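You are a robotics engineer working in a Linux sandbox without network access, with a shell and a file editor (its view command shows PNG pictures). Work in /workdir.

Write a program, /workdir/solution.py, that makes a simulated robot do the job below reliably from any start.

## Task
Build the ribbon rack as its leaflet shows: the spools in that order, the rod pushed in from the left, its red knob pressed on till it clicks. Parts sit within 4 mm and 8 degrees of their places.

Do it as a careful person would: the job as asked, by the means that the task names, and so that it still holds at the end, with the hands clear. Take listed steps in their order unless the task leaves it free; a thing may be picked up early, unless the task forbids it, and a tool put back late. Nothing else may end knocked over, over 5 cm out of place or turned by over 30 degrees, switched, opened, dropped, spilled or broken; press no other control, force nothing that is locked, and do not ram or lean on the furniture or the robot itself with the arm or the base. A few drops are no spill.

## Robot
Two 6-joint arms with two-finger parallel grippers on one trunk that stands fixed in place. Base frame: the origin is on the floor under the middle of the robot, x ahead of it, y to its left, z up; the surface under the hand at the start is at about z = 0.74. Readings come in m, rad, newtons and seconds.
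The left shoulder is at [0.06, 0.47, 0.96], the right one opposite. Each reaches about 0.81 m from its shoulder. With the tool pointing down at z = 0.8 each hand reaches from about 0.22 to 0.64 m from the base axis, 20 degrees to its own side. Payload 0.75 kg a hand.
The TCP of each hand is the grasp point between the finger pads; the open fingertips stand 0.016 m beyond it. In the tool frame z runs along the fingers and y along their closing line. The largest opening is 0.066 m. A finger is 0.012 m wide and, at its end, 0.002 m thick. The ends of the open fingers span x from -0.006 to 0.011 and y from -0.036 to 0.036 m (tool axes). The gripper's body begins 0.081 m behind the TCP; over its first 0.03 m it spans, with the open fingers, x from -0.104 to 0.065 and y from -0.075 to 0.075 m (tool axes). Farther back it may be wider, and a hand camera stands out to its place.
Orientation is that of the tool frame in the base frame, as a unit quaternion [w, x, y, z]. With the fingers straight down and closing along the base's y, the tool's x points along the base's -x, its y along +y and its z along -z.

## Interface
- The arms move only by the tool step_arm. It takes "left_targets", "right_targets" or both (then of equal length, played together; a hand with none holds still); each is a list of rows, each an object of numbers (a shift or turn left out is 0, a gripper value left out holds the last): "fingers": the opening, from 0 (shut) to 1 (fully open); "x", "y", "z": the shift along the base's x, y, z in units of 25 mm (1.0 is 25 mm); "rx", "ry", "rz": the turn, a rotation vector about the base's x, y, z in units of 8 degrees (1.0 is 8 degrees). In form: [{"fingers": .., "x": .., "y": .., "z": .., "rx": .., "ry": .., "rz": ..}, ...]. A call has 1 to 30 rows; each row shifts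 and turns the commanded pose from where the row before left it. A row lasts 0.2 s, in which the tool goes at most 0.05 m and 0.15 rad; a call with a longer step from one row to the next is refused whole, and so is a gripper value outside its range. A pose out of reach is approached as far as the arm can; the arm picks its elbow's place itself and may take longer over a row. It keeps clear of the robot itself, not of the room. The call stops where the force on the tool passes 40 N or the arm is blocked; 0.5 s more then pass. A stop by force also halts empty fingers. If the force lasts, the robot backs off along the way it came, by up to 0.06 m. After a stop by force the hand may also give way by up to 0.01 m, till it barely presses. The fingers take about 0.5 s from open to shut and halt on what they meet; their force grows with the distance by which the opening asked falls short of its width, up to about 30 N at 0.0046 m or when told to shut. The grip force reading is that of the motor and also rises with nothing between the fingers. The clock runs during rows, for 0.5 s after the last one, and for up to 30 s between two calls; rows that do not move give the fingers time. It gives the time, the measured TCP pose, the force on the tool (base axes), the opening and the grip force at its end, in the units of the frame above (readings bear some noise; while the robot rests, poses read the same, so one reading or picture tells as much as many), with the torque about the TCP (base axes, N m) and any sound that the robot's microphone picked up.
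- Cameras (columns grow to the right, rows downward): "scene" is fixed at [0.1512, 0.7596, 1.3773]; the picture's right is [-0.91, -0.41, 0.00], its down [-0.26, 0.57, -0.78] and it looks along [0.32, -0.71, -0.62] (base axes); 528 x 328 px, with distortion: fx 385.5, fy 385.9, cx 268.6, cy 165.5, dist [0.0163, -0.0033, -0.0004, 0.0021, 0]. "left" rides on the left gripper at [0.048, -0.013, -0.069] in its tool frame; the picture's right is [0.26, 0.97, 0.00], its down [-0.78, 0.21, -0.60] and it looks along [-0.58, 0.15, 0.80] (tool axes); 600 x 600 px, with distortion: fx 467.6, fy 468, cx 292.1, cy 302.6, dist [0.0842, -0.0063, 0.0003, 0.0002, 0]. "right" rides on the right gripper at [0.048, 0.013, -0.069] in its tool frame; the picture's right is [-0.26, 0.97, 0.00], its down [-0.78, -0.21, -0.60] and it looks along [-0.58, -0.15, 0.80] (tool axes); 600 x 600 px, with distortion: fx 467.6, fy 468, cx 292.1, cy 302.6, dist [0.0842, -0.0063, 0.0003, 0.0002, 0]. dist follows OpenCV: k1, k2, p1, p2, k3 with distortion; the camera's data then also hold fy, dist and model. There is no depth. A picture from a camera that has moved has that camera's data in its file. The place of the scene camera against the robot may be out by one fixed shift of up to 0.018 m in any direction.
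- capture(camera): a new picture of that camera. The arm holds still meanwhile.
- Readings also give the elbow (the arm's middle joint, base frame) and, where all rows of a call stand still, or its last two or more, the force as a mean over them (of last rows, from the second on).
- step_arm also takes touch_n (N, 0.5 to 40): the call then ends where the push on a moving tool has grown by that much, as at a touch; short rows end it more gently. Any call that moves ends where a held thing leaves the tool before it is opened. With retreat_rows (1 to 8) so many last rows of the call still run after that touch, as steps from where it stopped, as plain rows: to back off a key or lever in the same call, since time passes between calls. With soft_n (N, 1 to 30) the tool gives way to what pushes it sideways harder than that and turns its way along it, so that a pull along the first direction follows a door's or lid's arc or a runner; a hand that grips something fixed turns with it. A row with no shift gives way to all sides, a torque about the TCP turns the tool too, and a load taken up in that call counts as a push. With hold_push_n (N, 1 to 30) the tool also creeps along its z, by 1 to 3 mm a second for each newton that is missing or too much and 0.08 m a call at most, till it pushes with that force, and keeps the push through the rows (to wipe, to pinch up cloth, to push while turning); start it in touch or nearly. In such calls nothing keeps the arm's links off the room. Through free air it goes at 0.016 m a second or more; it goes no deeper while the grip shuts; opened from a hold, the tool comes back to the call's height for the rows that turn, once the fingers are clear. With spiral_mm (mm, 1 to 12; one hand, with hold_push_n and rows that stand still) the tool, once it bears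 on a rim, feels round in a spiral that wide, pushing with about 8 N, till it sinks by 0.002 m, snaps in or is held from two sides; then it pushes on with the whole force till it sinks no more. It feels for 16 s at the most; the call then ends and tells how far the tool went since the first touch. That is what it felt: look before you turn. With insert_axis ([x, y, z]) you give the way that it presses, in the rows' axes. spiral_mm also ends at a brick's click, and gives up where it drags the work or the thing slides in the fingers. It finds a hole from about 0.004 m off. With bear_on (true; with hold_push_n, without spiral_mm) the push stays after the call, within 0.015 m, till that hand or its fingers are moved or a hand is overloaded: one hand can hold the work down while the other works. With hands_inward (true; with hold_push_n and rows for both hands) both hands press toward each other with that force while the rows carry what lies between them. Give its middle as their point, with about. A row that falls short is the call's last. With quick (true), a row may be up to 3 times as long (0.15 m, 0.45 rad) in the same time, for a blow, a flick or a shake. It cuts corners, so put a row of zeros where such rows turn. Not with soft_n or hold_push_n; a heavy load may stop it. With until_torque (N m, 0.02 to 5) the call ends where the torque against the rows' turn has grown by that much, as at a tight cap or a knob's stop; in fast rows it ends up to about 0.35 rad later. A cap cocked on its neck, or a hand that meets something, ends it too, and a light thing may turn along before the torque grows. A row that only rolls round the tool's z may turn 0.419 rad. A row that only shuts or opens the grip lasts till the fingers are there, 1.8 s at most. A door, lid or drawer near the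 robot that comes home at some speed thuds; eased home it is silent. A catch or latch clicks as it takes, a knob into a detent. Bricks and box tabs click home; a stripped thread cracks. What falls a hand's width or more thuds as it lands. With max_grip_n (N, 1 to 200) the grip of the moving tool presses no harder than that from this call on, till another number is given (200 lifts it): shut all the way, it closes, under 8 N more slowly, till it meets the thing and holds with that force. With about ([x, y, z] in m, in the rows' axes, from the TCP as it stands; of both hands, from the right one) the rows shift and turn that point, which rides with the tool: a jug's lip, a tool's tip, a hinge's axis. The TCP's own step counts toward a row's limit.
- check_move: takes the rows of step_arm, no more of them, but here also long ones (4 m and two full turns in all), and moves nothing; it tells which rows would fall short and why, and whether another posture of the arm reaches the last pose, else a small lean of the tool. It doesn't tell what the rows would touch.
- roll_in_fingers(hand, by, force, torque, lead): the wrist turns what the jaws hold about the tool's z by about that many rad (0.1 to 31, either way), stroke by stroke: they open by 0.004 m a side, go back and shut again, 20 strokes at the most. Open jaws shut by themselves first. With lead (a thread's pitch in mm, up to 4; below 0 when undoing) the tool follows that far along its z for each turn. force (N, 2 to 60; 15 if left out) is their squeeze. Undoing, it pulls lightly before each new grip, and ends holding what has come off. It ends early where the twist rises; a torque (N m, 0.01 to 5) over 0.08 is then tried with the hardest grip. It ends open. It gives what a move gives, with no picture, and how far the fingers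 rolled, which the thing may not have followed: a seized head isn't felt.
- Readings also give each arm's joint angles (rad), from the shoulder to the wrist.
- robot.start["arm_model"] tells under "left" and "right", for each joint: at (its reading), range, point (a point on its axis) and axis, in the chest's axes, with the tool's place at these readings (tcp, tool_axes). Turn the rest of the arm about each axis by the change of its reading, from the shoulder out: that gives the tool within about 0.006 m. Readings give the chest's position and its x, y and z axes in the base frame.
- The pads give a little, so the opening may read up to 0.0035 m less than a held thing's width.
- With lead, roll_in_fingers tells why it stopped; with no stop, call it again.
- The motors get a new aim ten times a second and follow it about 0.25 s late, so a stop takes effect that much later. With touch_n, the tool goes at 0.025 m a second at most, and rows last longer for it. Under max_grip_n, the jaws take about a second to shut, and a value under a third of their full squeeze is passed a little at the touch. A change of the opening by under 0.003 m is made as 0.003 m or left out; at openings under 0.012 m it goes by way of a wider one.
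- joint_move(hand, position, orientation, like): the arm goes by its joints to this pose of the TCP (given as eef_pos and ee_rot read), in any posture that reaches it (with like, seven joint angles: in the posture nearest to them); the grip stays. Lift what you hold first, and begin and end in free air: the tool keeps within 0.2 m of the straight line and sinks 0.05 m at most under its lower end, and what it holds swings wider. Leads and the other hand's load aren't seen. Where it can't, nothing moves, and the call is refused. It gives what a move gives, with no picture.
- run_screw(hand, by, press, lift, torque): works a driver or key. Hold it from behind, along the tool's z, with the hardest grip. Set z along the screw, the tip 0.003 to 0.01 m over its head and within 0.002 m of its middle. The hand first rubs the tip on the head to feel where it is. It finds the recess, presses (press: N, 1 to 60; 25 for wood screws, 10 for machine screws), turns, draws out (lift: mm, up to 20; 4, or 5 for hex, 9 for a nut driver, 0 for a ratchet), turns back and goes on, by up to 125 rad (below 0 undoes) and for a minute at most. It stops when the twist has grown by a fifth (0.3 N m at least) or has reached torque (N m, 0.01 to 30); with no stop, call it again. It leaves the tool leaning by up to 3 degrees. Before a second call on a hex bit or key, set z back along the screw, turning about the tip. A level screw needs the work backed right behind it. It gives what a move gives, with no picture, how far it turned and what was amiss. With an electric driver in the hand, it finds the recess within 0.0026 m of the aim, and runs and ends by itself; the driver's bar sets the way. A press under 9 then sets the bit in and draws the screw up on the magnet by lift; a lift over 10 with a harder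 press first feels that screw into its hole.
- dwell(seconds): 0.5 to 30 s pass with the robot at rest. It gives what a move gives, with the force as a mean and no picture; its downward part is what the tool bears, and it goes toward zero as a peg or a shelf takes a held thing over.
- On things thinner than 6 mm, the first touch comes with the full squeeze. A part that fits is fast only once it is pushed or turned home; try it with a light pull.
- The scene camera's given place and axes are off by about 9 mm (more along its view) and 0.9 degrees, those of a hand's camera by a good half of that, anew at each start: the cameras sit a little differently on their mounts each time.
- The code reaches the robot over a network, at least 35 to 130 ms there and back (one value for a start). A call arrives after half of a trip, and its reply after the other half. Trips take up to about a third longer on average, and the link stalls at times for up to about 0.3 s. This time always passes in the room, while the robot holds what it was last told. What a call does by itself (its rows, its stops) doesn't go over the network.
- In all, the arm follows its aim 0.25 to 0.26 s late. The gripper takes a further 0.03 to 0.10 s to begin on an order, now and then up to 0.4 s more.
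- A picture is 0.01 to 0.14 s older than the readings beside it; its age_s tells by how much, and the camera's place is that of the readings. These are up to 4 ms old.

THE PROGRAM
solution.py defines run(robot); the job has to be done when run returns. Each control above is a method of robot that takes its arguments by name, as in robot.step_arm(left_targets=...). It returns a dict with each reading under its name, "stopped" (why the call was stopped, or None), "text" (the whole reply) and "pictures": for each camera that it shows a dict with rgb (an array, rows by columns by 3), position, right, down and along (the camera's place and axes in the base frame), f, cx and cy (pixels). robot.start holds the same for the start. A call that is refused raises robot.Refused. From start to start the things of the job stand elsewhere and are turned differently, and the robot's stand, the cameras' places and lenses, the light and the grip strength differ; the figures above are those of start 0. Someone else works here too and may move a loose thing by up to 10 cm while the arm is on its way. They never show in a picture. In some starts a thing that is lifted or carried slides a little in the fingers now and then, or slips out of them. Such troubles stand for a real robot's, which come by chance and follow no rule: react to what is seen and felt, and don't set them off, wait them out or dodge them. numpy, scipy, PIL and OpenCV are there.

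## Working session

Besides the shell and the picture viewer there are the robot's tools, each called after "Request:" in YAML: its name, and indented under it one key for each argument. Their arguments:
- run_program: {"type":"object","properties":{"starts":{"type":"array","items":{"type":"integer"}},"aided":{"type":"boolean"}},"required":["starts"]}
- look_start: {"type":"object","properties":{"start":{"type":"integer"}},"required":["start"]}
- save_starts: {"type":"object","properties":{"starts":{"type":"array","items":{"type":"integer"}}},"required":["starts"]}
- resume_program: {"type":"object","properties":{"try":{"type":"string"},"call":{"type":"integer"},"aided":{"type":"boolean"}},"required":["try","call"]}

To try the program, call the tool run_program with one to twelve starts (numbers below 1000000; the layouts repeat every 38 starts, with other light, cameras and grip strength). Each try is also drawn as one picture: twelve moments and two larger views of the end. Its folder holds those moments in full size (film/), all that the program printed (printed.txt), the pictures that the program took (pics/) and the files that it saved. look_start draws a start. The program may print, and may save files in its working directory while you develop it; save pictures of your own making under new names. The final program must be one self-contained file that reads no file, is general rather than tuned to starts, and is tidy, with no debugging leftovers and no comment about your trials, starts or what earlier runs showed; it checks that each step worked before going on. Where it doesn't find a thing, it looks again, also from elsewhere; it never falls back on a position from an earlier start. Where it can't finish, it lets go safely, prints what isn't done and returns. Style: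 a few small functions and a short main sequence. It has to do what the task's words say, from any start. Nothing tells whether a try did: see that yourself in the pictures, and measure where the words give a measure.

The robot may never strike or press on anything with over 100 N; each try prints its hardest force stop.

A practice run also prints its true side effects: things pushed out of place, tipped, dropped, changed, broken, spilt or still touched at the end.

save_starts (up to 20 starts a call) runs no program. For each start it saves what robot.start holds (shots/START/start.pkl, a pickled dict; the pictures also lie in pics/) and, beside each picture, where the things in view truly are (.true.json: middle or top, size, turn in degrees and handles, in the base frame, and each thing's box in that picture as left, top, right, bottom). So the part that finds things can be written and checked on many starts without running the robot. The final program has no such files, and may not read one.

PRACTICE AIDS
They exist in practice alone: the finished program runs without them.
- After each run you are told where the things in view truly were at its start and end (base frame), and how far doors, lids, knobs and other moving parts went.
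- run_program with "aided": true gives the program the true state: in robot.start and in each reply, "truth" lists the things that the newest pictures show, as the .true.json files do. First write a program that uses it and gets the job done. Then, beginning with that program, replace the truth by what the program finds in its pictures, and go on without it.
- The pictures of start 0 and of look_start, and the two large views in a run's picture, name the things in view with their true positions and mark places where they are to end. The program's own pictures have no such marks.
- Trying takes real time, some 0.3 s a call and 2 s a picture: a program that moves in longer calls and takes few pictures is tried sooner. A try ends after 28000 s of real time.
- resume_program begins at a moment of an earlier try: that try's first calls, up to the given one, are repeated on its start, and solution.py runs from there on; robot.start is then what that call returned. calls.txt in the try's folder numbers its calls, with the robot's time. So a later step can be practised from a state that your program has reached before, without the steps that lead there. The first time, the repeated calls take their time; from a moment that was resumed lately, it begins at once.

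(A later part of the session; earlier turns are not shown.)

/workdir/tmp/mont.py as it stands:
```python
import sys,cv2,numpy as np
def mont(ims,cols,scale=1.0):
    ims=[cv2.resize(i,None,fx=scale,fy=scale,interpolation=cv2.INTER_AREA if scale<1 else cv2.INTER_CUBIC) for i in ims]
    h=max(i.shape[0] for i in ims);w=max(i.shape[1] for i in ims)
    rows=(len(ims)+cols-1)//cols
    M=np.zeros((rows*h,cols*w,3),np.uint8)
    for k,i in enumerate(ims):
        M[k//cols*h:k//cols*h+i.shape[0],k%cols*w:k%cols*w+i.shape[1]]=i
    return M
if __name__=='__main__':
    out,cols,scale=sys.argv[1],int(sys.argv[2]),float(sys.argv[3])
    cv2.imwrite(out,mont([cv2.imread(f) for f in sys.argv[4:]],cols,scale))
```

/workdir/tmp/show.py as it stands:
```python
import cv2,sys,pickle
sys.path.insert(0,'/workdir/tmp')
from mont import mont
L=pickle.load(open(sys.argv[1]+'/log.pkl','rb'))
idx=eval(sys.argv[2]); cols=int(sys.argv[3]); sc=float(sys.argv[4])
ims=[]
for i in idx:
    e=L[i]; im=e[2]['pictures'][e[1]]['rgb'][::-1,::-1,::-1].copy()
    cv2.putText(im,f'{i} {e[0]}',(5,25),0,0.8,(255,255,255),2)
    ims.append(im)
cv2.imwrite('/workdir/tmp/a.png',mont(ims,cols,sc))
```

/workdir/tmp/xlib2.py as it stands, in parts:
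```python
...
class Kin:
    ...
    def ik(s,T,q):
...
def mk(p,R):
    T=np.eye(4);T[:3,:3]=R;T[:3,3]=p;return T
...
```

```bash
cd /workdir; grep -v "^right cmd\|^left cmd" runs/006_start8/printed.txt; python - <<'E'
import sys,pickle,numpy as np
sys.path.insert(0,'tmp')
from xlib2 import *
np.set_printoptions(precision=1,suppress=True,linewidth=200,formatter={'float':'{:6.1f}'.format})
st=pickle.load(open('runs/006_start8/start.pkl','rb'))
M=pickle.load(open('runs/006_start8/moves.pkl','rb'))
for m in M:
    h=m['h'];k=Kin(st,h); q=np.array(m['r'][h+'_joint angles'])[J]
    qc,e=k.ik(mk(m['p'],m['R']),q)
    print(h[0],'dq',(q-m['q0'])*1e3,'cmd-q',(qc-q)*1e3,'B' if m['bad'] else '', np.round(np.array(m['r'][h+'_eef_pos'])*1e3,1))
E
```

```text
UNREACHABLE right [ 0.39507098 -0.04013896  0.96167597]
UNREACHABLE right [0.3787044  0.00231524 0.88921834]
l dq [-492.0 -860.0  806.0   -2.0   42.0 -489.0] cmd-q [  -3.9   -1.2   20.7  -10.4  -12.4   -6.3]  [ 300.8  346.4 1056.0]
r dq [ 354.0  104.0   38.0   -2.0 -137.0  350.0] cmd-q [   0.4    9.3  -11.8   10.4   -8.0    2.3]  [ 347.7 -204.7 1000.1]
r dq [ 285.0  390.0 -469.0   -8.0   61.0  286.0] cmd-q [  -0.8    6.1  -27.4   10.8   11.4    5.3]  [ 319.9  -42.6  964.1]
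r dq [ 118.0 -170.0  611.0 -351.0 -623.0   73.0] cmd-q [   3.6  -17.4    1.7    6.3   -5.5   -2.6]  [ 298.2  -72.0  881.1]
r dq [-226.0  171.0 -377.0  361.0  384.0 -955.0] cmd-q [  -0.6   13.1  -27.9    0.2    9.2   -5.9]  [ 354.7  -82.3  894.5]
r dq [-151.0  -76.0  199.0  161.0 -214.0 -1014.0] cmd-q [   3.4  -21.6    3.6  -16.3  -14.9    8.4]  [ 381.1 -119.1  878.2]
r dq [  -1.0 -124.0  249.0  279.0 -290.0 1358.0] cmd-q [  -0.1   -9.7   -6.0   17.2    5.9   -9.5]  [ 352.3 -105.8  880.4]
r dq [-102.0  487.0 -670.0 -227.0  717.0  131.0] cmd-q [  -2.9   22.8  -49.3    0.8   23.5    1.6]  [ 413.3 -137.1  821.6]
r dq [ 168.0 -299.0  559.0 -360.0 -656.0  138.0] cmd-q [  -0.6  -13.7   -4.0    0.3   -2.9    0.1]  [ 386.8 -140.1  813.4]
r dq [-209.0  -54.0  152.0  578.0 -171.0 -1843.0] cmd-q [   1.7  -14.2   -0.9  -16.8  -14.3   10.1]  [ 398.0 -163.8  810.5]
r dq [ 204.0  290.0 -613.0 -571.0  730.0  473.0] cmd-q [   9.4   15.8  -34.2  -19.1   10.2   18.5]  [ 403.7 -133.3  822.2]
r dq [  56.0   26.0  -68.0  131.0 -168.0 1499.0] cmd-q [  -0.9   12.9  -33.9    9.7    9.2    2.1]  [ 396.5  -60.3  820.3]
r dq [-131.0 -559.0  602.0    2.0  -45.0 -120.0] cmd-q [  -6.7   -9.2    3.4    7.6   -4.0  -14.7]  [ 349.7 -199.0  917.2]
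r dq [-168.0 -286.0  534.0    4.0 -259.0 -342.0] cmd-q [  -9.2   10.1    0.6    3.4   -9.3  -17.8]  [ 290.3 -317.2  877.8]
r dq [-120.0  304.0 -363.0  115.0  424.0 -173.0] cmd-q [  -4.7   25.8  -26.4   -1.8    8.0   -6.0]  [ 322.3 -313.6  879.8]
r dq [ 319.0 -260.0  358.0 -349.0 -467.0 1305.0] cmd-q [  -1.0   -2.9    6.2    7.1  -15.7   -5.1]  [ 286.7 -292.9  869.9]
r dq [ 119.0  330.0 -342.0 -123.0  364.0  918.0] cmd-q [  -8.5   -1.2   -2.7   13.6  -23.7    1.1]  [ 308.3 -260.3  856.7]
r dq [-663.0 -458.0  504.0  838.0 -432.0 -2553.0] cmd-q [ -10.9   21.5   -2.0   10.3   -1.6  -30.6]  [ 291.5 -345.4  874.8]
r dq [ 129.0  -26.0    9.0 -291.0  -60.0 -719.0] cmd-q [  16.5    6.6   -0.4  -23.8  -21.9   24.6]  [ 289.9 -353.6  870.4]
r dq [-444.0  225.0  -66.0  494.0  196.0 -1409.0] cmd-q [   6.9   12.1   -5.6    3.8  -31.8   -9.2]  [ 312.4 -387.2  853.2]
r dq [ 370.0   61.0 -281.0 -496.0  118.0  -24.0] cmd-q [   8.5   -3.9   10.1  -10.9  -42.8   -5.0]  [ 340.7 -350.2  870.9]
r dq [ 337.0   -8.0 -205.0 -169.0   81.0 1988.0] cmd-q [  13.8   13.0  -10.7  -16.2   -6.9   21.4]  [ 347.8 -254.2  922.0]
r dq [-103.0  302.0 -204.0  -18.0  -98.0  681.0] cmd-q [  -4.2   10.8  -17.0    2.4    1.5    4.5]  [ 429.5 -253.0  856.0]
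r dq [ -83.0  295.0 -480.0  122.0  510.0  -91.0] cmd-q [  -1.7   15.2  -32.1    1.1   15.8   -7.0]  [ 460.2 -250.5  856.9]
r dq [-189.0 -353.0  690.0  349.0 -733.0 -1793.0] cmd-q [   6.9  -14.3   12.1  -11.3  -32.0    4.2]  [ 440.6 -300.9  841.0]
r dq [ 454.0  120.0 -253.0 -792.0  237.0 3194.0] cmd-q [  -3.9    9.4  -19.2   18.7   -4.6   -4.2]  [ 427.7 -224.3  847.2]
r dq [ 201.0  -10.0    7.0   44.0 -145.0 -659.0] cmd-q [   1.4  -14.6  -17.1   13.5   -2.3  -18.5]  [ 377.8 -127.1  848.7]
r dq [   1.0    0.0   -4.0    0.0   -2.0   -6.0] cmd-q [  -3.2  -11.1  -19.0   14.5    1.2  -17.2]  [ 378.4 -126.3  849.7]
r dq [   0.0    0.0    0.0    1.0   -3.0   -7.0] cmd-q [  -6.8   -7.7  -25.0   14.6    5.8  -14.8]  [ 378.6 -125.6  849.9]
r dq [  -3.0    0.0   -7.0    2.0    3.0   -3.0] cmd-q [  -7.3   -4.2  -24.0   13.7    4.4  -16.4]  [ 380.5 -124.6  851.5]
r dq [  -4.0    0.0   -5.0    0.0    0.0   -5.0] cmd-q [  -6.9   -0.6  -25.1   14.8    6.1  -16.0]  [ 382.4 -124.7  852.7]
r dq [  -3.0    0.0   -5.0    2.0    2.0   -4.0] cmd-q [  -7.4    2.9  -26.2   13.9    5.8  -16.6]  [ 384.8 -124.4  854.5]
r dq [   0.0    0.0   -2.0    0.0    0.0    0.0] cmd-q [  -3.9   -0.6  -18.1   12.8    4.1  -12.0]  [ 385.0 -124.4  854.6]
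r dq [   0.0    0.0    0.0    0.0    0.0    0.0] cmd-q [  -0.3   -4.2  -12.0   11.7    2.4   -7.4]  [ 385.0 -124.4  854.7]
r dq [   0.0    0.0    2.0    0.0    0.0    0.0] cmd-q [   3.2   -7.7   -8.0   10.6    0.8   -2.8]  [ 385.0 -124.3  854.7]
r dq [   5.0    0.0    7.0   -2.0   -5.0    7.0] cmd-q [   1.8  -11.1   -9.0   11.5    4.2   -5.2]  [ 381.8 -123.5  852.9]
r dq [   2.0   -2.0    5.0    0.0   -2.0    2.0] cmd-q [   3.4  -12.6   -8.1   10.5    4.7   -2.5]  [ 381.0 -124.5  851.8]
r dq [   5.0   -1.0    3.0   -2.0    0.0    7.0] cmd-q [   2.0  -15.0   -5.2   11.4    3.1   -4.8]  [ 378.7 -123.8  851.7]
r dq [   4.0   -7.0    9.0    0.0    0.0    3.0] cmd-q [   1.6  -11.5   -8.4   10.3    1.7   -3.2]  [ 376.2 -124.2  852.8]
r dq [   3.0   -2.0    2.0   -1.0    0.0    6.0] cmd-q [   2.3  -12.9   -4.7   10.2    0.2   -4.5]  [ 374.3 -123.7  853.2]
r dq [   5.0   -4.0    8.0   -2.0   -3.0    5.0] cmd-q [   0.9  -12.2   -6.9   11.1    1.8   -4.8]  [ 371.8 -123.5  852.5]
r dq [   4.0   -5.0    7.0    0.0   -2.0    5.0] cmd-q [   0.6  -10.6   -8.3   10.0    2.3   -5.0]  [ 369.4 -123.9  853.0]
r dq [   0.0    0.0    0.0    0.0    0.0    0.0] cmd-q [  -3.1   -7.2  -13.9   11.1    3.8   -9.8]  [ 369.4 -123.9  853.0]
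r dq [   0.0    0.0    0.0    0.0    0.0    0.0] cmd-q [  -6.7   -3.9  -19.7   12.2    5.2  -14.5]  [ 369.4 -123.8  853.1]
r dq [  -2.0    0.0   -1.0    0.0    2.0   -3.0] cmd-q [  -8.4   -0.5  -24.4   13.3    4.7  -16.2]  [ 370.5 -124.5  853.3]
r dq [  -3.0    0.0   -6.0    0.0    0.0   -4.0] cmd-q [  -9.0    3.0  -24.2   14.4    6.1  -16.8]  [ 372.9 -124.1  854.7]
r dq [  -4.0    0.0   -3.0    2.0    0.0   -3.0] cmd-q [  -8.6    6.4  -27.1   13.5    7.7  -18.5]  [ 374.4 -124.2  855.9]
r dq [   0.0    0.0  -10.0    0.0    5.0    0.0] cmd-q [  -5.9   10.9  -24.8   13.7    6.4  -16.6]  [ 376.0 -122.2  858.5]
r dq [   0.0    5.0   -6.0    0.0    3.0    0.0] cmd-q [  -3.1   10.4  -26.6   13.9    7.1  -14.8]  [ 376.9 -121.1  858.1]
r dq [   0.0    4.0   -8.0    0.0    6.0    0.0] cmd-q [  -0.4   11.0  -26.4   14.2    4.9  -13.0]  [ 377.9 -120.2  858.6]
r dq [   0.0    3.0   -7.0    0.0    3.0    0.0] cmd-q [   2.3   12.6  -27.2   14.4    5.6  -11.3]  [ 378.6 -119.4  858.6]
r dq [   2.0    6.0   -9.0    0.0    4.0    0.0] cmd-q [   2.9   11.1  -26.1   14.7    5.4   -9.5]  [ 379.1 -117.2  858.6]
r dq [   0.0    0.0    0.0    1.0    0.0    0.0] cmd-q [   0.3    6.6  -18.2   13.4    1.6  -11.3]  [ 379.2 -117.0  858.6]
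r dq [   0.0    0.0    0.0    0.0   -2.0    0.0] cmd-q [  -2.4    2.0  -10.4   13.2   -0.1  -13.0]  [ 379.3 -116.7  858.6]
r dq [   0.0    0.0    5.0    0.0   -5.0    0.0] cmd-q [  -5.1   -2.6   -7.6   12.9    1.1  -14.8]  [ 378.7 -117.3  857.2]
r dq [   0.0    0.0    9.0    0.0   -6.0    0.0] cmd-q [  -7.9   -7.1   -8.8   12.7    3.4  -16.6]  [ 377.5 -118.5  854.9]
r dq [  -2.0    0.0    5.0    0.0   -3.0   -2.0] cmd-q [  -8.6  -11.6   -6.1   12.5    2.7  -16.5]  [ 377.3 -120.3  853.8]
r dq [  -3.0    0.0    7.0    0.0   -4.0   -2.0] cmd-q [  -8.4  -16.1   -5.5   12.2    3.0  -16.4]  [ 377.2 -122.3  852.1]
r dq [  -2.0   -6.0    9.0    0.0   -3.0    0.0] cmd-q [  -9.2  -14.6   -6.9   12.0    2.3  -18.3]  [ 376.5 -124.3  852.1]
r dq [  -4.0   -3.0    3.0    0.0   -2.0   -3.0] cmd-q [  -8.0  -16.0   -2.3   11.8    0.7  -17.3]  [ 377.4 -126.1  852.6]
r dq [  -3.0   -7.0    9.0    0.0   -3.0   -4.0] cmd-q [  -7.8  -13.4   -3.8   11.6    0.1  -15.2]  [ 377.2 -128.7  852.9]
r dq [  -4.0   -5.0   10.0    0.0   -6.0   -2.0] cmd-q [  -6.7  -12.8   -6.4   11.4    2.5  -15.2]  [ 376.9 -131.1  852.9]
r dq [   0.0    0.0    0.0    0.0    0.0    0.0] cmd-q [  -3.8   -8.4  -13.8   11.6    6.1  -13.2]  [ 376.9 -131.2  852.9]
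r dq [   0.0   -2.0    0.0    0.0    4.0    0.0] cmd-q [  -1.0   -2.0  -21.3   11.8    5.7  -11.3]  [ 376.7 -131.6  853.0]
r dq [   0.0    0.0   -5.0    0.0    5.0    0.0] cmd-q [   1.8    2.4  -23.9   12.0    4.3   -9.3]  [ 377.4 -130.9  854.5]
r dq [   4.0    0.0   -7.0    0.0    4.0    0.0] cmd-q [   0.6    6.9  -24.5   12.2    4.0   -7.4]  [ 377.9 -128.7  856.5]
r dq [   2.0    0.0   -9.0    0.0    3.0    0.0] cmd-q [   1.4   11.4  -23.1   12.5    4.7   -5.5]  [ 378.9 -126.3  859.0]
r dq [   0.0    2.0   -5.0    0.0    7.0    0.0] cmd-q [   1.4    6.1  -20.2   13.6    2.9   -7.3]  [ 378.8 -126.3  860.1]
r dq [   0.0    0.0   -1.0    0.0    4.0    2.0] cmd-q [   1.4    2.8  -21.3   14.7    4.1  -11.1]  [ 378.8 -126.2  860.6]
r dq [   0.0    0.0   -2.0    2.0    5.0    0.0] cmd-q [   1.4   -0.5  -21.4   13.8    4.3  -12.9]  [ 378.1 -126.8  860.5]
r dq [   0.0    0.0   -4.0    2.0    7.0   -2.0] cmd-q [   1.4   -3.7  -19.6   12.9    2.5  -12.7]  [ 378.5 -126.6  861.4]
r dq [   0.0    0.0   -1.0    0.0    3.0   -1.0] cmd-q [   1.4   -6.9  -20.9   13.9    4.8  -13.4]  [ 378.4 -126.5  862.0]
r dq [   0.0    0.0   -2.0    0.0    0.0    0.0] cmd-q [   1.4   -3.7  -16.6   12.9   -0.5  -11.7]  [ 378.5 -126.4  862.2]
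r dq [   0.0    0.0    0.0    2.0   -7.0    0.0] cmd-q [   1.4   -0.5  -14.4    9.8    1.3   -9.9]  [ 378.9 -125.2  862.5]
r dq [   0.0   -2.0    0.0   -2.0   -5.0    0.0] cmd-q [   1.4    4.8  -12.3   10.7    1.1   -8.1]  [ 379.8 -124.1  862.8]
r dq [   0.0    0.0    0.0    0.0   -5.0    0.0] cmd-q [   1.4    8.1  -10.2    9.6    0.9   -6.3]  [ 380.4 -122.9  862.7]
r dq [   0.0    2.0    2.0   -2.0   -5.0    0.0] cmd-q [   1.4    9.4  -10.1   10.5    0.7   -4.5]  [ 380.9 -122.5  862.8]
r dq [   0.0    0.0    0.0   -2.0   -6.0    1.0] cmd-q [   1.4   12.7   -8.1   11.3    1.5   -3.7]  [ 381.1 -121.9  862.1]
r dq [   1.0    5.0    1.0    0.0   -5.0    0.0] cmd-q [   0.4   11.1   -7.1   10.2    1.3   -1.9]  [ 381.1 -121.9  859.9]
r dq [   0.0    2.0    2.0    0.0   -3.0    2.0] cmd-q [   0.4   12.5   -7.2    9.0   -0.8   -2.0]  [ 381.1 -121.7  858.3]
r dq [   0.0    1.0    5.0   -3.0   -7.0    4.0] cmd-q [   0.4   15.0  -10.3   10.8    1.0   -4.2]  [ 380.7 -122.2  856.2]
r dq [   0.0    4.0    0.0    0.0   -6.0    1.0] cmd-q [   0.4   14.5   -8.5    9.6    1.9   -3.3]  [ 380.7 -122.0  854.6]
r dq [   0.0    2.0    0.0    0.0    2.0    0.0] cmd-q [   0.4    9.0  -10.3   10.8    5.0   -5.2]  [ 380.4 -122.6  853.5]
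r dq [   0.0    0.0    0.0    0.0    5.0    0.0] cmd-q [   0.4    5.5  -12.2   12.0    5.2   -7.0]  [ 380.0 -123.8  853.2]
r dq [   0.0    0.0    0.0    0.0    4.0    0.0] cmd-q [   0.4    2.1  -14.1   13.2    6.3   -8.9]  [ 379.6 -124.3  853.1]
r dq [   0.0    0.0    0.0    0.0    5.0    0.0] cmd-q [   0.4   -1.3  -16.1   14.3    6.5  -10.7]  [ 378.9 -124.9  852.9]
r dq [   0.0    0.0    0.0    2.0    5.0    0.0] cmd-q [   0.4   -4.6  -18.1   13.5    6.7  -12.5]  [ 378.3 -125.6  853.0]
r dq [-525.0 -568.0  243.0  279.0  466.0 -689.0] cmd-q [   1.1   -7.1   -3.4    0.4   -2.1    0.2]  [ 349.1 -350.7  996.4]
l dq [ 430.0  700.0 -525.0    5.0 -187.0  431.0] cmd-q [   6.4   11.7  -13.2   -4.4    1.5    9.5]  [ 350.3  103.3  952.3]
l dq [ 206.0  139.0 -166.0  -61.0 -120.0 -469.0] cmd-q [   7.2    8.3  -14.9  -17.6   -5.3    5.4]  [ 308.0   -0.2  935.3]
l dq [-272.0   -5.0  195.0  361.0 -267.0 -1302.0] cmd-q [   7.1   -5.0   19.2  -20.4  -35.1    5.6]  [ 381.9   42.6  891.5]
l dq [   7.0  -21.0   86.0  229.0  -96.0 1260.0] cmd-q [   5.8  -11.3   -6.9   -3.7    1.8    2.4]  [ 357.2   20.7  891.9]
l dq [  -9.0   -3.0  234.0  220.0 -375.0 -1550.0] cmd-q [   7.5    4.4   11.7  -15.5  -42.7   10.1]  [ 368.2   33.1  843.8]
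l dq [ -77.0 -334.0    5.0 -749.0  740.0 1908.0] cmd-q [  -4.9   -4.5   -6.9   -4.5   -0.5    6.2]  [ 346.4  199.2  945.8]
```

```bash
cd /workdir; python tmp/show.py runs/006_start8 "range(12,24)" 4 0.8
```

```text
(no output)
```

View /workdir/tmp/a.png

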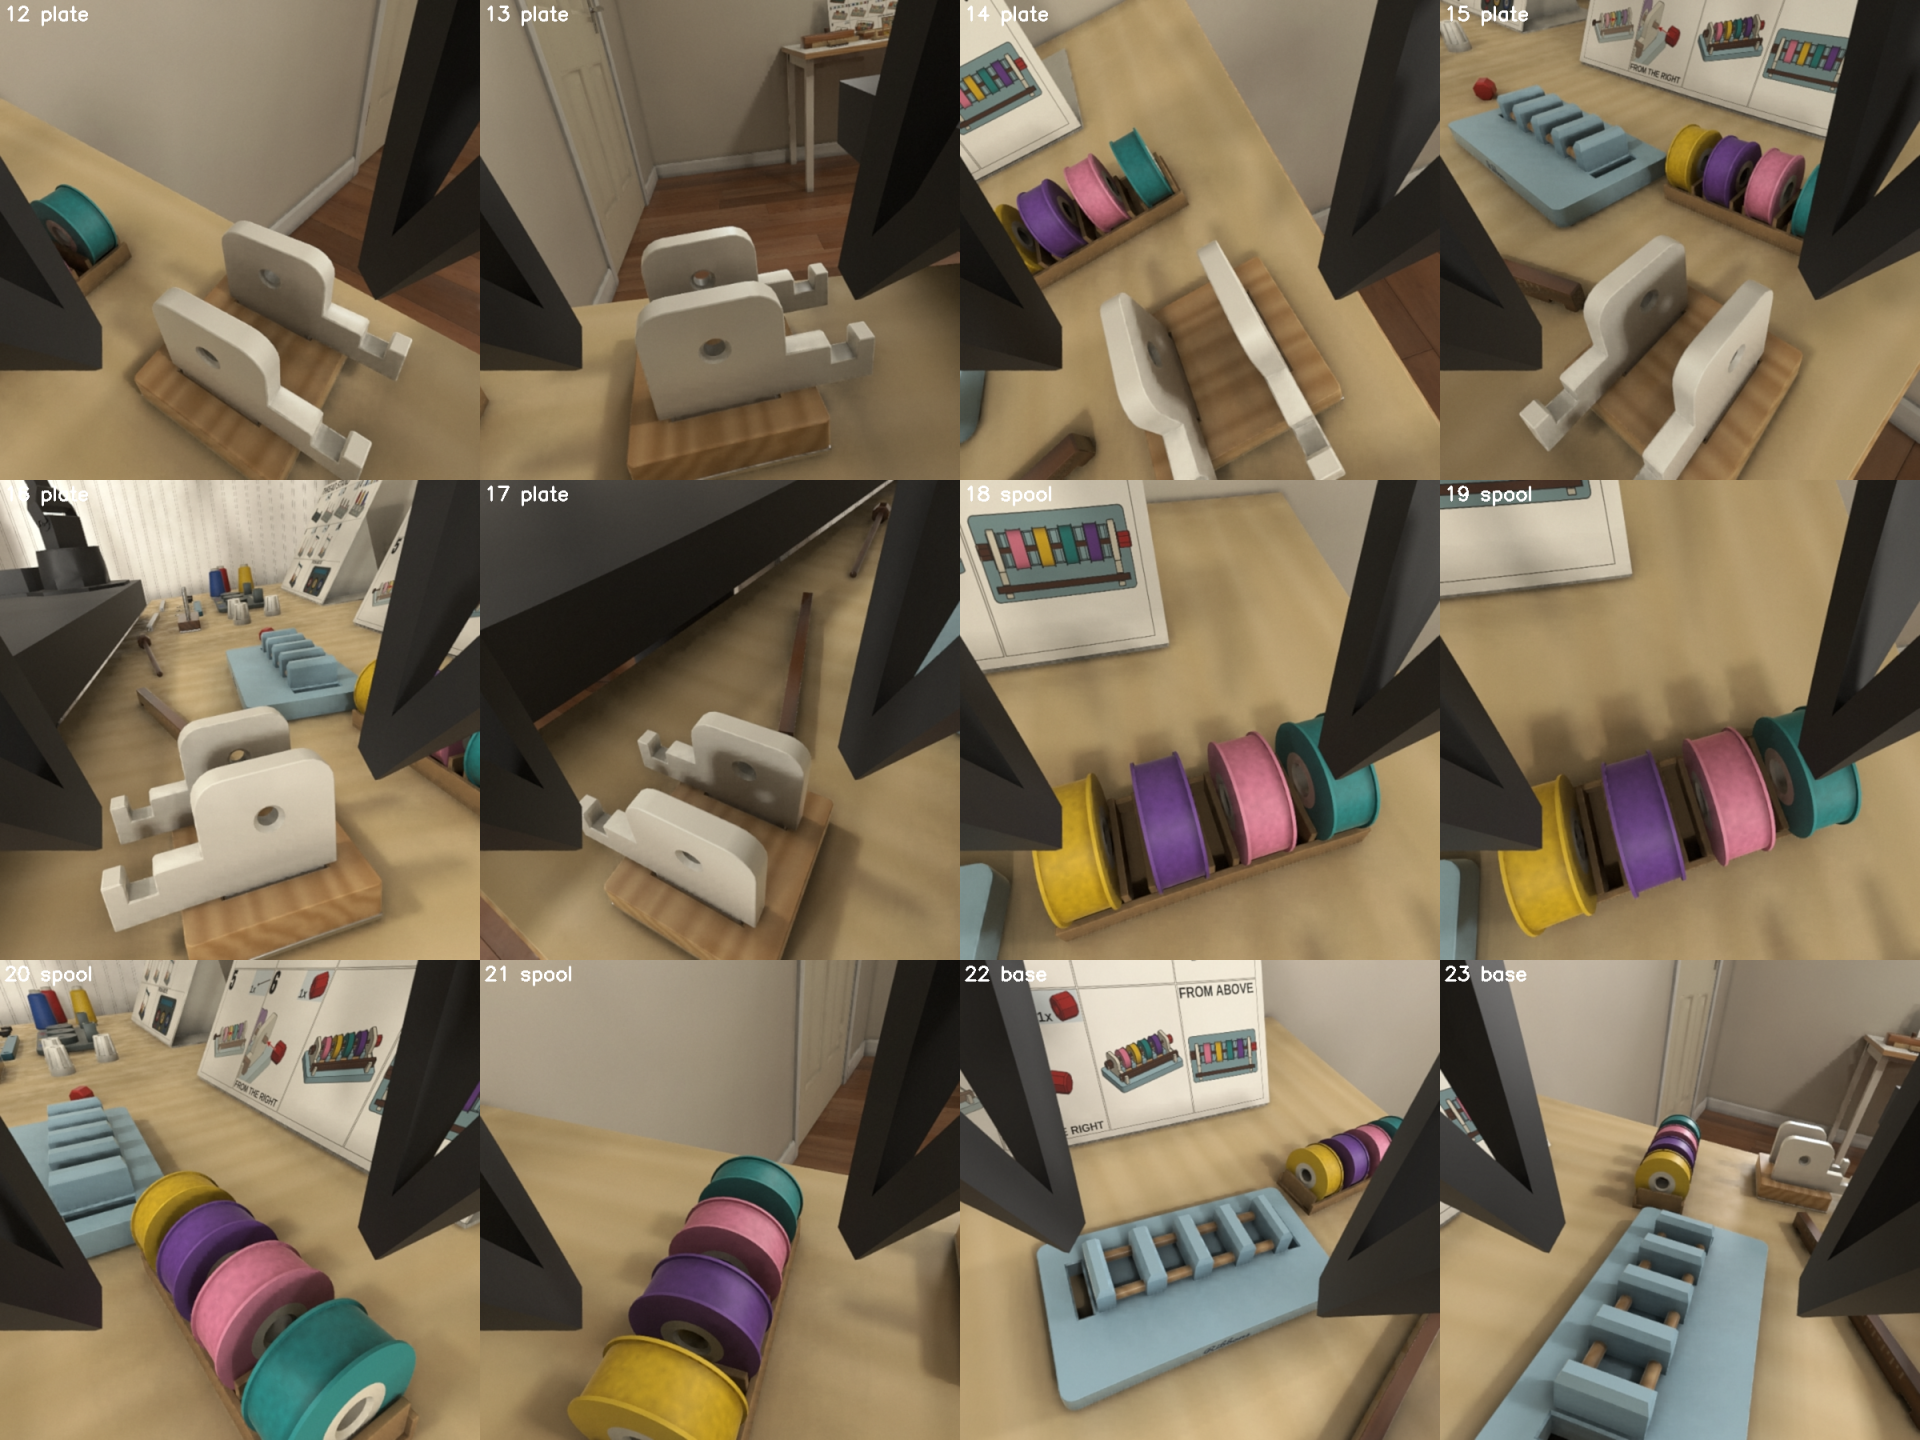

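```bash
cd /workdir; python tmp/show.py runs/006_start8 "[0,1,2,3,5,6,7,8,9]" 3 1
```

```text
(no output)
```

View /workdir/tmp/a.png

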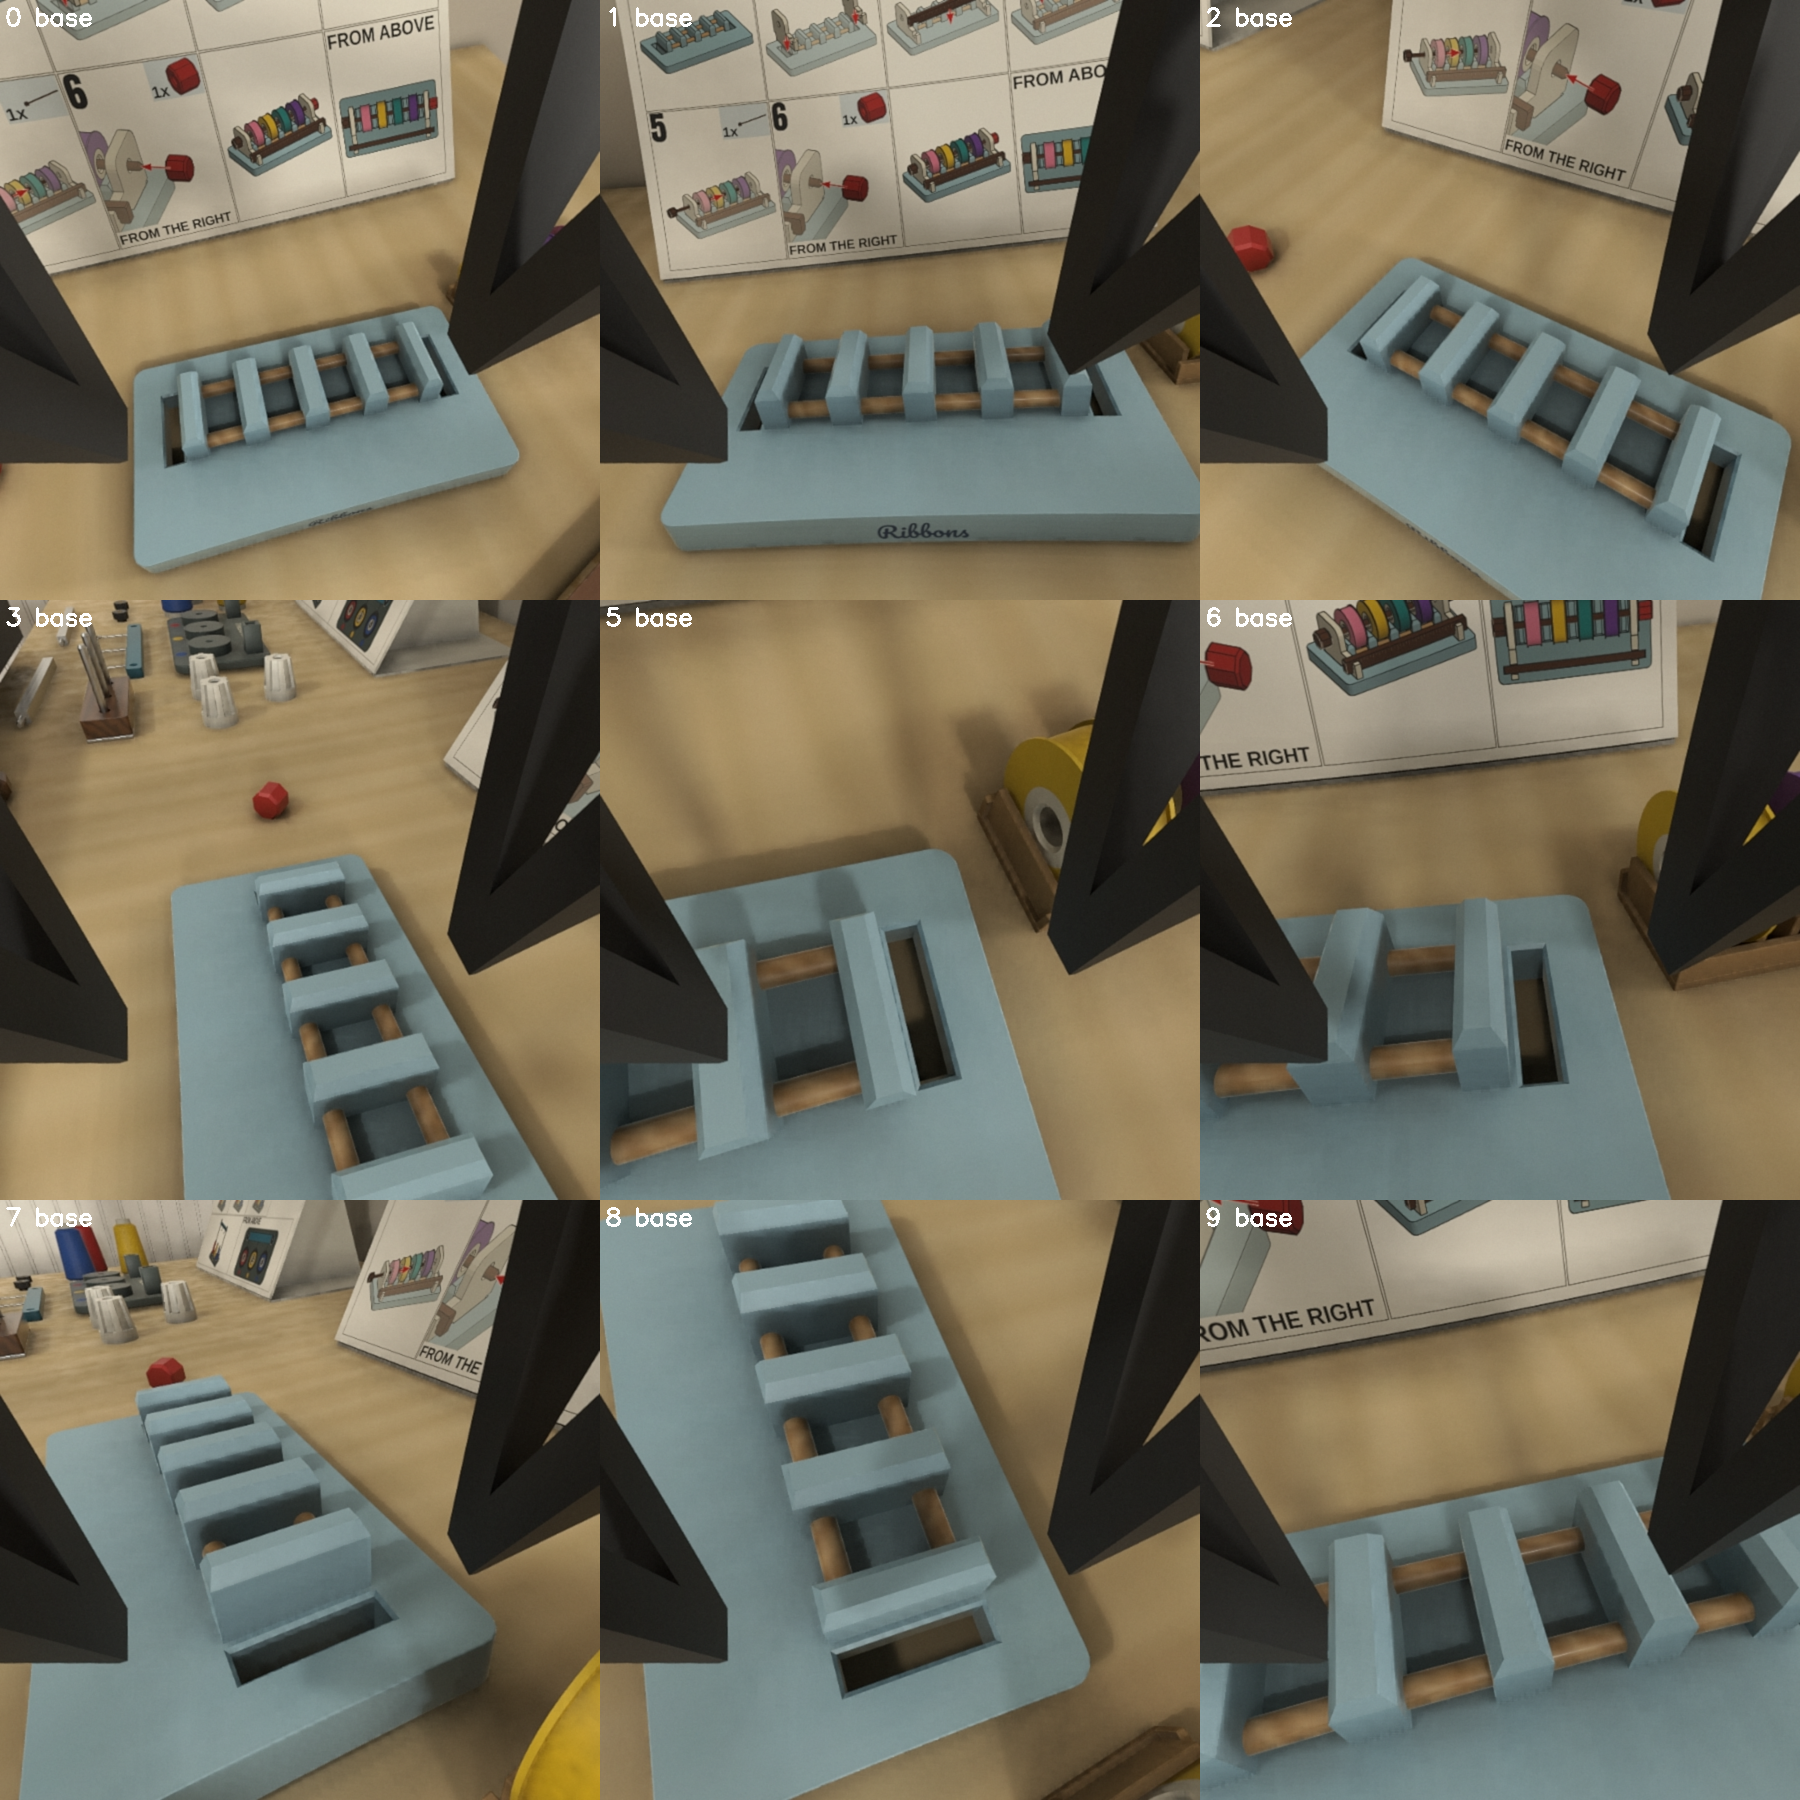

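```bash
cd /workdir; cat > tmp/vis.py <<'E'
import cv2, numpy as np
from scipy.spatial import ConvexHull
from scipy.spatial.transform import Rotation as Rot
MM=0.001
def pose(p=(0,0,0),R=None):
    T=np.eye(4); T[:3,3]=p
    if R is not None: T[:3,:3]=R
    return T
def turn(axis,deg): return pose(R=Rot.from_euler(axis,deg,degrees=True).as_matrix())
def twist(d): return pose(d[:3],Rot.from_rotvec(d[3:]).as_matrix())
def untwist(T): return np.r_[T[:3,3],Rot.from_matrix(T[:3,:3]).as_rotvec()]
inv=np.linalg.inv
def carry(T,P): return np.asarray(P)@T[:3,:3].T+T[:3,3]
def unit(v): return v/np.linalg.norm(v,axis=-1,keepdims=True)

class Shape:
    def __init__(s,solids,marks=(),gap=2.5):
        s.solids=[np.array(v,float)*MM for v in solids]
        s.planes=[]; rows=[]; s.src=[]
        off=0
        for v in s.solids:
            hull=ConvexHull(v); eq=hull.equations
            s.planes.append(np.unique(eq.round(6),axis=0))
            for f,(tri,nb) in enumerate(zip(hull.simplices,hull.neighbors)):
                for k,g in enumerate(nb):
                    if g>f and eq[f,:3]@eq[g,:3]<0.9999:
                        i,j=np.delete(tri,k)
                        rows.append((v[i],v[j],eq[f,:3],eq[g,:3],off+i,off+j,0))
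            off+=len(v)
        for loop,n in marks:
            v=np.array(loop,float)*MM; n=np.array(n,float)
            for i in range(len(v)):
                rows.append((v[i-1],v[i],n,n,off+(i-1)%len(v),off+i,1))
            off+=len(v)
        P,D,N1,N2,src=[],[],[],[],[]
        for a,b,n1,n2,i,j,m in rows:
            n=max(1,round(np.linalg.norm(b-a)/(gap*MM)))
            for t in (np.arange(n)+0.5)/n:
                P.append(a+t*(b-a));D.append(unit(b-a));N1.append(n1);N2.append(n2);src.append((i,j,t,m))
        P,D,N1,N2,src=map(np.array,(P,D,N1,N2,src))
        mark=src[:,3]>0
        with np.errstate(all='ignore'):
            t1=unit(N2-N1*np.sum(N1*N2,1)[:,None]); t2=unit(N1-N2*np.sum(N1*N2,1)[:,None])
            keep=mark|~(s.inside(P+2e-4*(N1-t1))|s.inside(P+2e-4*(N2-t2)))
        s.P,s.D,s.N1,s.N2,s.src=P[keep],D[keep],N1[keep],N2[keep],src[keep]
        s.sharp=(np.sum(s.N1*s.N2,1)<0.8)|mark[keep]
    def inside(s,P):
        return np.any([(P@e[:,:3].T+e[:,3]).max(1)<0 for e in s.planes],0)
    def hides(s,eye,P,grow=-1e-4):
        hid=np.zeros(len(P),bool)
        for e in s.planes:
            a=eye@e[:,:3].T+e[:,3]-grow; b=P@e[:,:3].T+e[:,3]-grow
            with np.errstate(all='ignore'): t=a/(a-b)
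            enter=np.where(b<a,t,0).max(1); leave=np.where(b>a,t,1).min(1)
            hid|=(np.maximum(enter,0)<np.minimum(leave,1))
        return hid
    def seen(s,eye):
        ray=unit(eye-s.P); a=np.sum(ray*s.N1,1); b=np.sum(ray*s.N2,1)
        outline=a*b<0
        idx=np.flatnonzero(outline|(s.sharp&(a>0.05)&(b>0.05)))
        idx=idx[~s.hides(eye,s.P[idx])]
        return idx,outline[idx]

class View:
    def __init__(s,pic):
        h,w=pic['rgb'].shape[:2]
        K=np.array([[pic['f'],0,pic['cx']],[0,pic.get('fy',pic['f']),pic['cy']],[0,0,1]])
        dist=np.array(pic.get('dist',np.zeros(5)),float)
        s.rgb=cv2.undistort(pic['rgb'],K,dist)[::-1,::-1].copy()
        s.valid=cv2.erode(cv2.undistort(np.full((h,w),255,np.uint8),K,dist)[::-1,::-1].copy(),np.ones((5,5)),borderValue=0)>250
        s.f=np.diag(K)[:2]; s.c=np.array([w-1,h-1])-K[:2,2]
        s.T=pose(pic['position'],Rot.from_matrix(np.c_[-pic['right'],-pic['down'],pic['along']]).as_matrix())
        s.log=np.log(cv2.GaussianBlur(s.rgb.astype(np.float32),(0,0),0.8)+12)
    def px(s,P): return P[...,:2]/P[...,2:]*s.f+s.c
    def ray(s,uv): 
        uv=np.asarray(uv,float); return np.concatenate([(uv-s.c)/s.f,np.ones(uv.shape[:-1]+(1,))],-1)
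def sample(img,uv):
    uv=uv.astype(np.float32)
    return cv2.remap(img,uv[...,0],uv[...,1],cv2.INTER_LINEAR,borderMode=cv2.BORDER_REPLICATE)

def measure(view,shape,T,sigma,free=None):
    """T: object in camera."""
    idx,outl=shape.seen(inv(T)[:3,3])
    P=carry(T,shape.P[idx]); ok=P[:,2]>0.02
    uv=view.px(P); 
    ok&=sample((view.valid if free is None else free).astype(np.float32),uv[None])[0]>0.99
    ok&=(uv.min(1)>2)&(uv.max(1)<597)
    idx,outl,P,uv=idx[ok],outl[ok],P[ok],uv[ok]
    d=unit(view.px(P+1e-4*shape.D[idx]@T[:3,:3].T)-uv); n=d[:,::-1]*[1,-1]
    steps=np.linspace(-3,3,25)*sigma
    def prof(o): return sum(sample(view.log,uv[:,None]+(steps+o)[None,:,None]*n[:,None]+a*d[:,None]) for a in (-1.5,0,1.5))/3
    w=max(1.0,sigma/3)
    g=prof(w)-prof(-w)
    g=np.sqrt(np.sum(g*g,-1)+8*np.sum((g-g.mean(-1,keepdims=True))**2,-1))
    score=np.minimum(g,g**0.5*0.6)*np.exp(-0.5*(steps/sigma/1.5)**2)
    peak=np.zeros_like(g,bool); peak[:,1:-1]=(g[:,1:-1]>=g[:,2:])&(g[:,1:-1]>g[:,:-2])
    k=np.clip((score*peak).argmax(1),1,23); r=np.arange(len(k))
    a,b,c=g[r,k-1],g[r,k],g[r,k+1]
    off=steps[k]+np.clip(0.5*(a-c)/np.minimum(a-2*b+c,-1e-6),-1,1)*(steps[1]-steps[0])
    wt=np.clip((b-0.06)/0.2,0,1)*peak[r,k]
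    return idx,P,uv,n,off,wt
def jac(view,T,P,n):
    nf=n*view.f; gp=np.c_[nf/P[:,2:],-np.sum(nf*P[:,:2],1)/P[:,2]**2]@T[:3,:3]
    return np.c_[gp,np.cross(carry(inv(T),P),gp)],gp
def fit(view,shape,T0,prior,sigmas=(12,12,8,8,5,5,3,3,2,1.5,1,1),free=None):
    T=T0.copy(); W=np.diag(1/np.array(prior)**2)
    for sg in sigmas:
        idx,P,uv,n,off,wt=measure(view,shape,T,sg,free)
        J,_=jac(view,T,P,n); d=np.zeros(6); e0=untwist(inv(T0)@T)
        for it in range(4):
            w=wt/(1+((off-J@d)/(sg*(1.5 if it==0 else 0.6)))**2)/(2*sg)**2
            H=J.T@(w[:,None]*J)+W
            d=np.linalg.solve(H,J.T@(w*off)-W@e0)
        T=T@twist(d)
    return T,np.mean((np.abs(off)<1.5)&(wt>0.2)),np.sqrt(np.diag(inv(H)))
def draw(view,items,scale=1):
    im=cv2.resize(view.rgb[...,::-1],None,fx=scale,fy=scale,interpolation=cv2.INTER_CUBIC)
    im=np.clip(im*(200/np.percentile(im,97)),0,255).astype(np.uint8)
    for shape,T,col in items:
        idx,o=shape.seen(inv(T)[:3,3]); P=carry(T,shape.P[idx]); 
        for u in view.px(P[P[:,2]>0.01]):
            if np.abs(u).max()<3000: cv2.circle(im,tuple(np.round(((u+0.5)*scale-0.5)*8).astype(int)),6,col,-1,cv2.LINE_AA,3)
    return im
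def prism(profile,axis,lo,hi):
    return [np.insert(np.array(p,float),axis,h) for h in (lo,hi) for p in profile]
def ring(r,n,phase=0.5,c=(0,0)):
    a=(np.arange(n)+phase)*2*np.pi/n; return np.c_[np.cos(a),np.sin(a)]*r+c
def rounded(x0,x1,y0,y1,r,n=4):
    out=[]
    for k,c in enumerate(((x1-r,y1-r),(x0+r,y1-r),(x0+r,y0+r),(x1-r,y0+r))):
        a=(k+np.linspace(0,1,n+1))*np.pi/2; out+=list(np.c_[np.cos(a),np.sin(a)]*r+c)
    return np.array(out)
def rect(x0,x1,y0,y1): return [(x0,y0),(x1,y0),(x1,y1),(x0,y1)]
E
cat > tmp/basefit.py <<'E'
import sys,pickle
sys.path.insert(0,'/workdir/tmp')
from vis import *; from mont import mont
np.set_printoptions(precision=2,suppress=True,linewidth=200)
def base_model(p):
    S=[prism(rounded(-58,58,-108,108,p['r']),2,p['z0'],p['h'])]
    for k in range(-2,3):
        y=k*p['pitch']; w=p['w']; c=p['c']; 
        S.append(prism([(y-w,p['h']),(y+w,p['h']),(y+w,p['ch']),(y+c,p['H']),(y-c,p['H']),(y-w,p['ch'])],0,p['xc']-p['dl'],p['xc']+p['dl']))
    for sg in (-1,1):
        S.append(prism(ring(p['rr'],16,c=(p['xc']+sg*p['rx'],p['rz'])),1,-72,72))
    M=[]
    for sg in (-1,1):
        M.append(([(x,y,p['h']) for x,y in rect(p['sx']-p['sl'],p['sx']+p['sl'],sg*p['sy']-p['sw'],sg*p['sy']+p['sw'])],(0,0,1)))
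    return S,M
p=dict(r=8,z0=0,h=20,pitch=36,w=6.5,c=2.5,ch=38,H=44,xc=18,dl=24,rr=4,rx=15,rz=24,sx=18,sl=24,sy=87,sw=7)
views=[]
for run,ids,B in (('006_start8',list(range(10))+[22,23,24,25],(0.393,-0.055)),('005_start1',range(9),(0.493,-0.055))):
    L=pickle.load(open(f'/workdir/runs/{run}/log.pkl','rb'))
    for i in ids:
        e=L[i]; v=View(e[2]['pictures'][e[1]]); v.run=run;v.i=i; v.W=pose((*B,0.74)); v.O=inv(v.T)@v.W; v.rd=e[3]; v.h=e[1]; views.append(v)
if __name__=='__main__':
    sh=Shape(*base_model(p))
    ims=[draw(v,[(sh,v.O,(0,0,255))]) for v in views[:14]]
    cv2.imwrite('/workdir/tmp/a.png',mont(ims[:6]+ims[10:13],3,0.9))
E
python tmp/basefit.py
```

```text
(no output)
```

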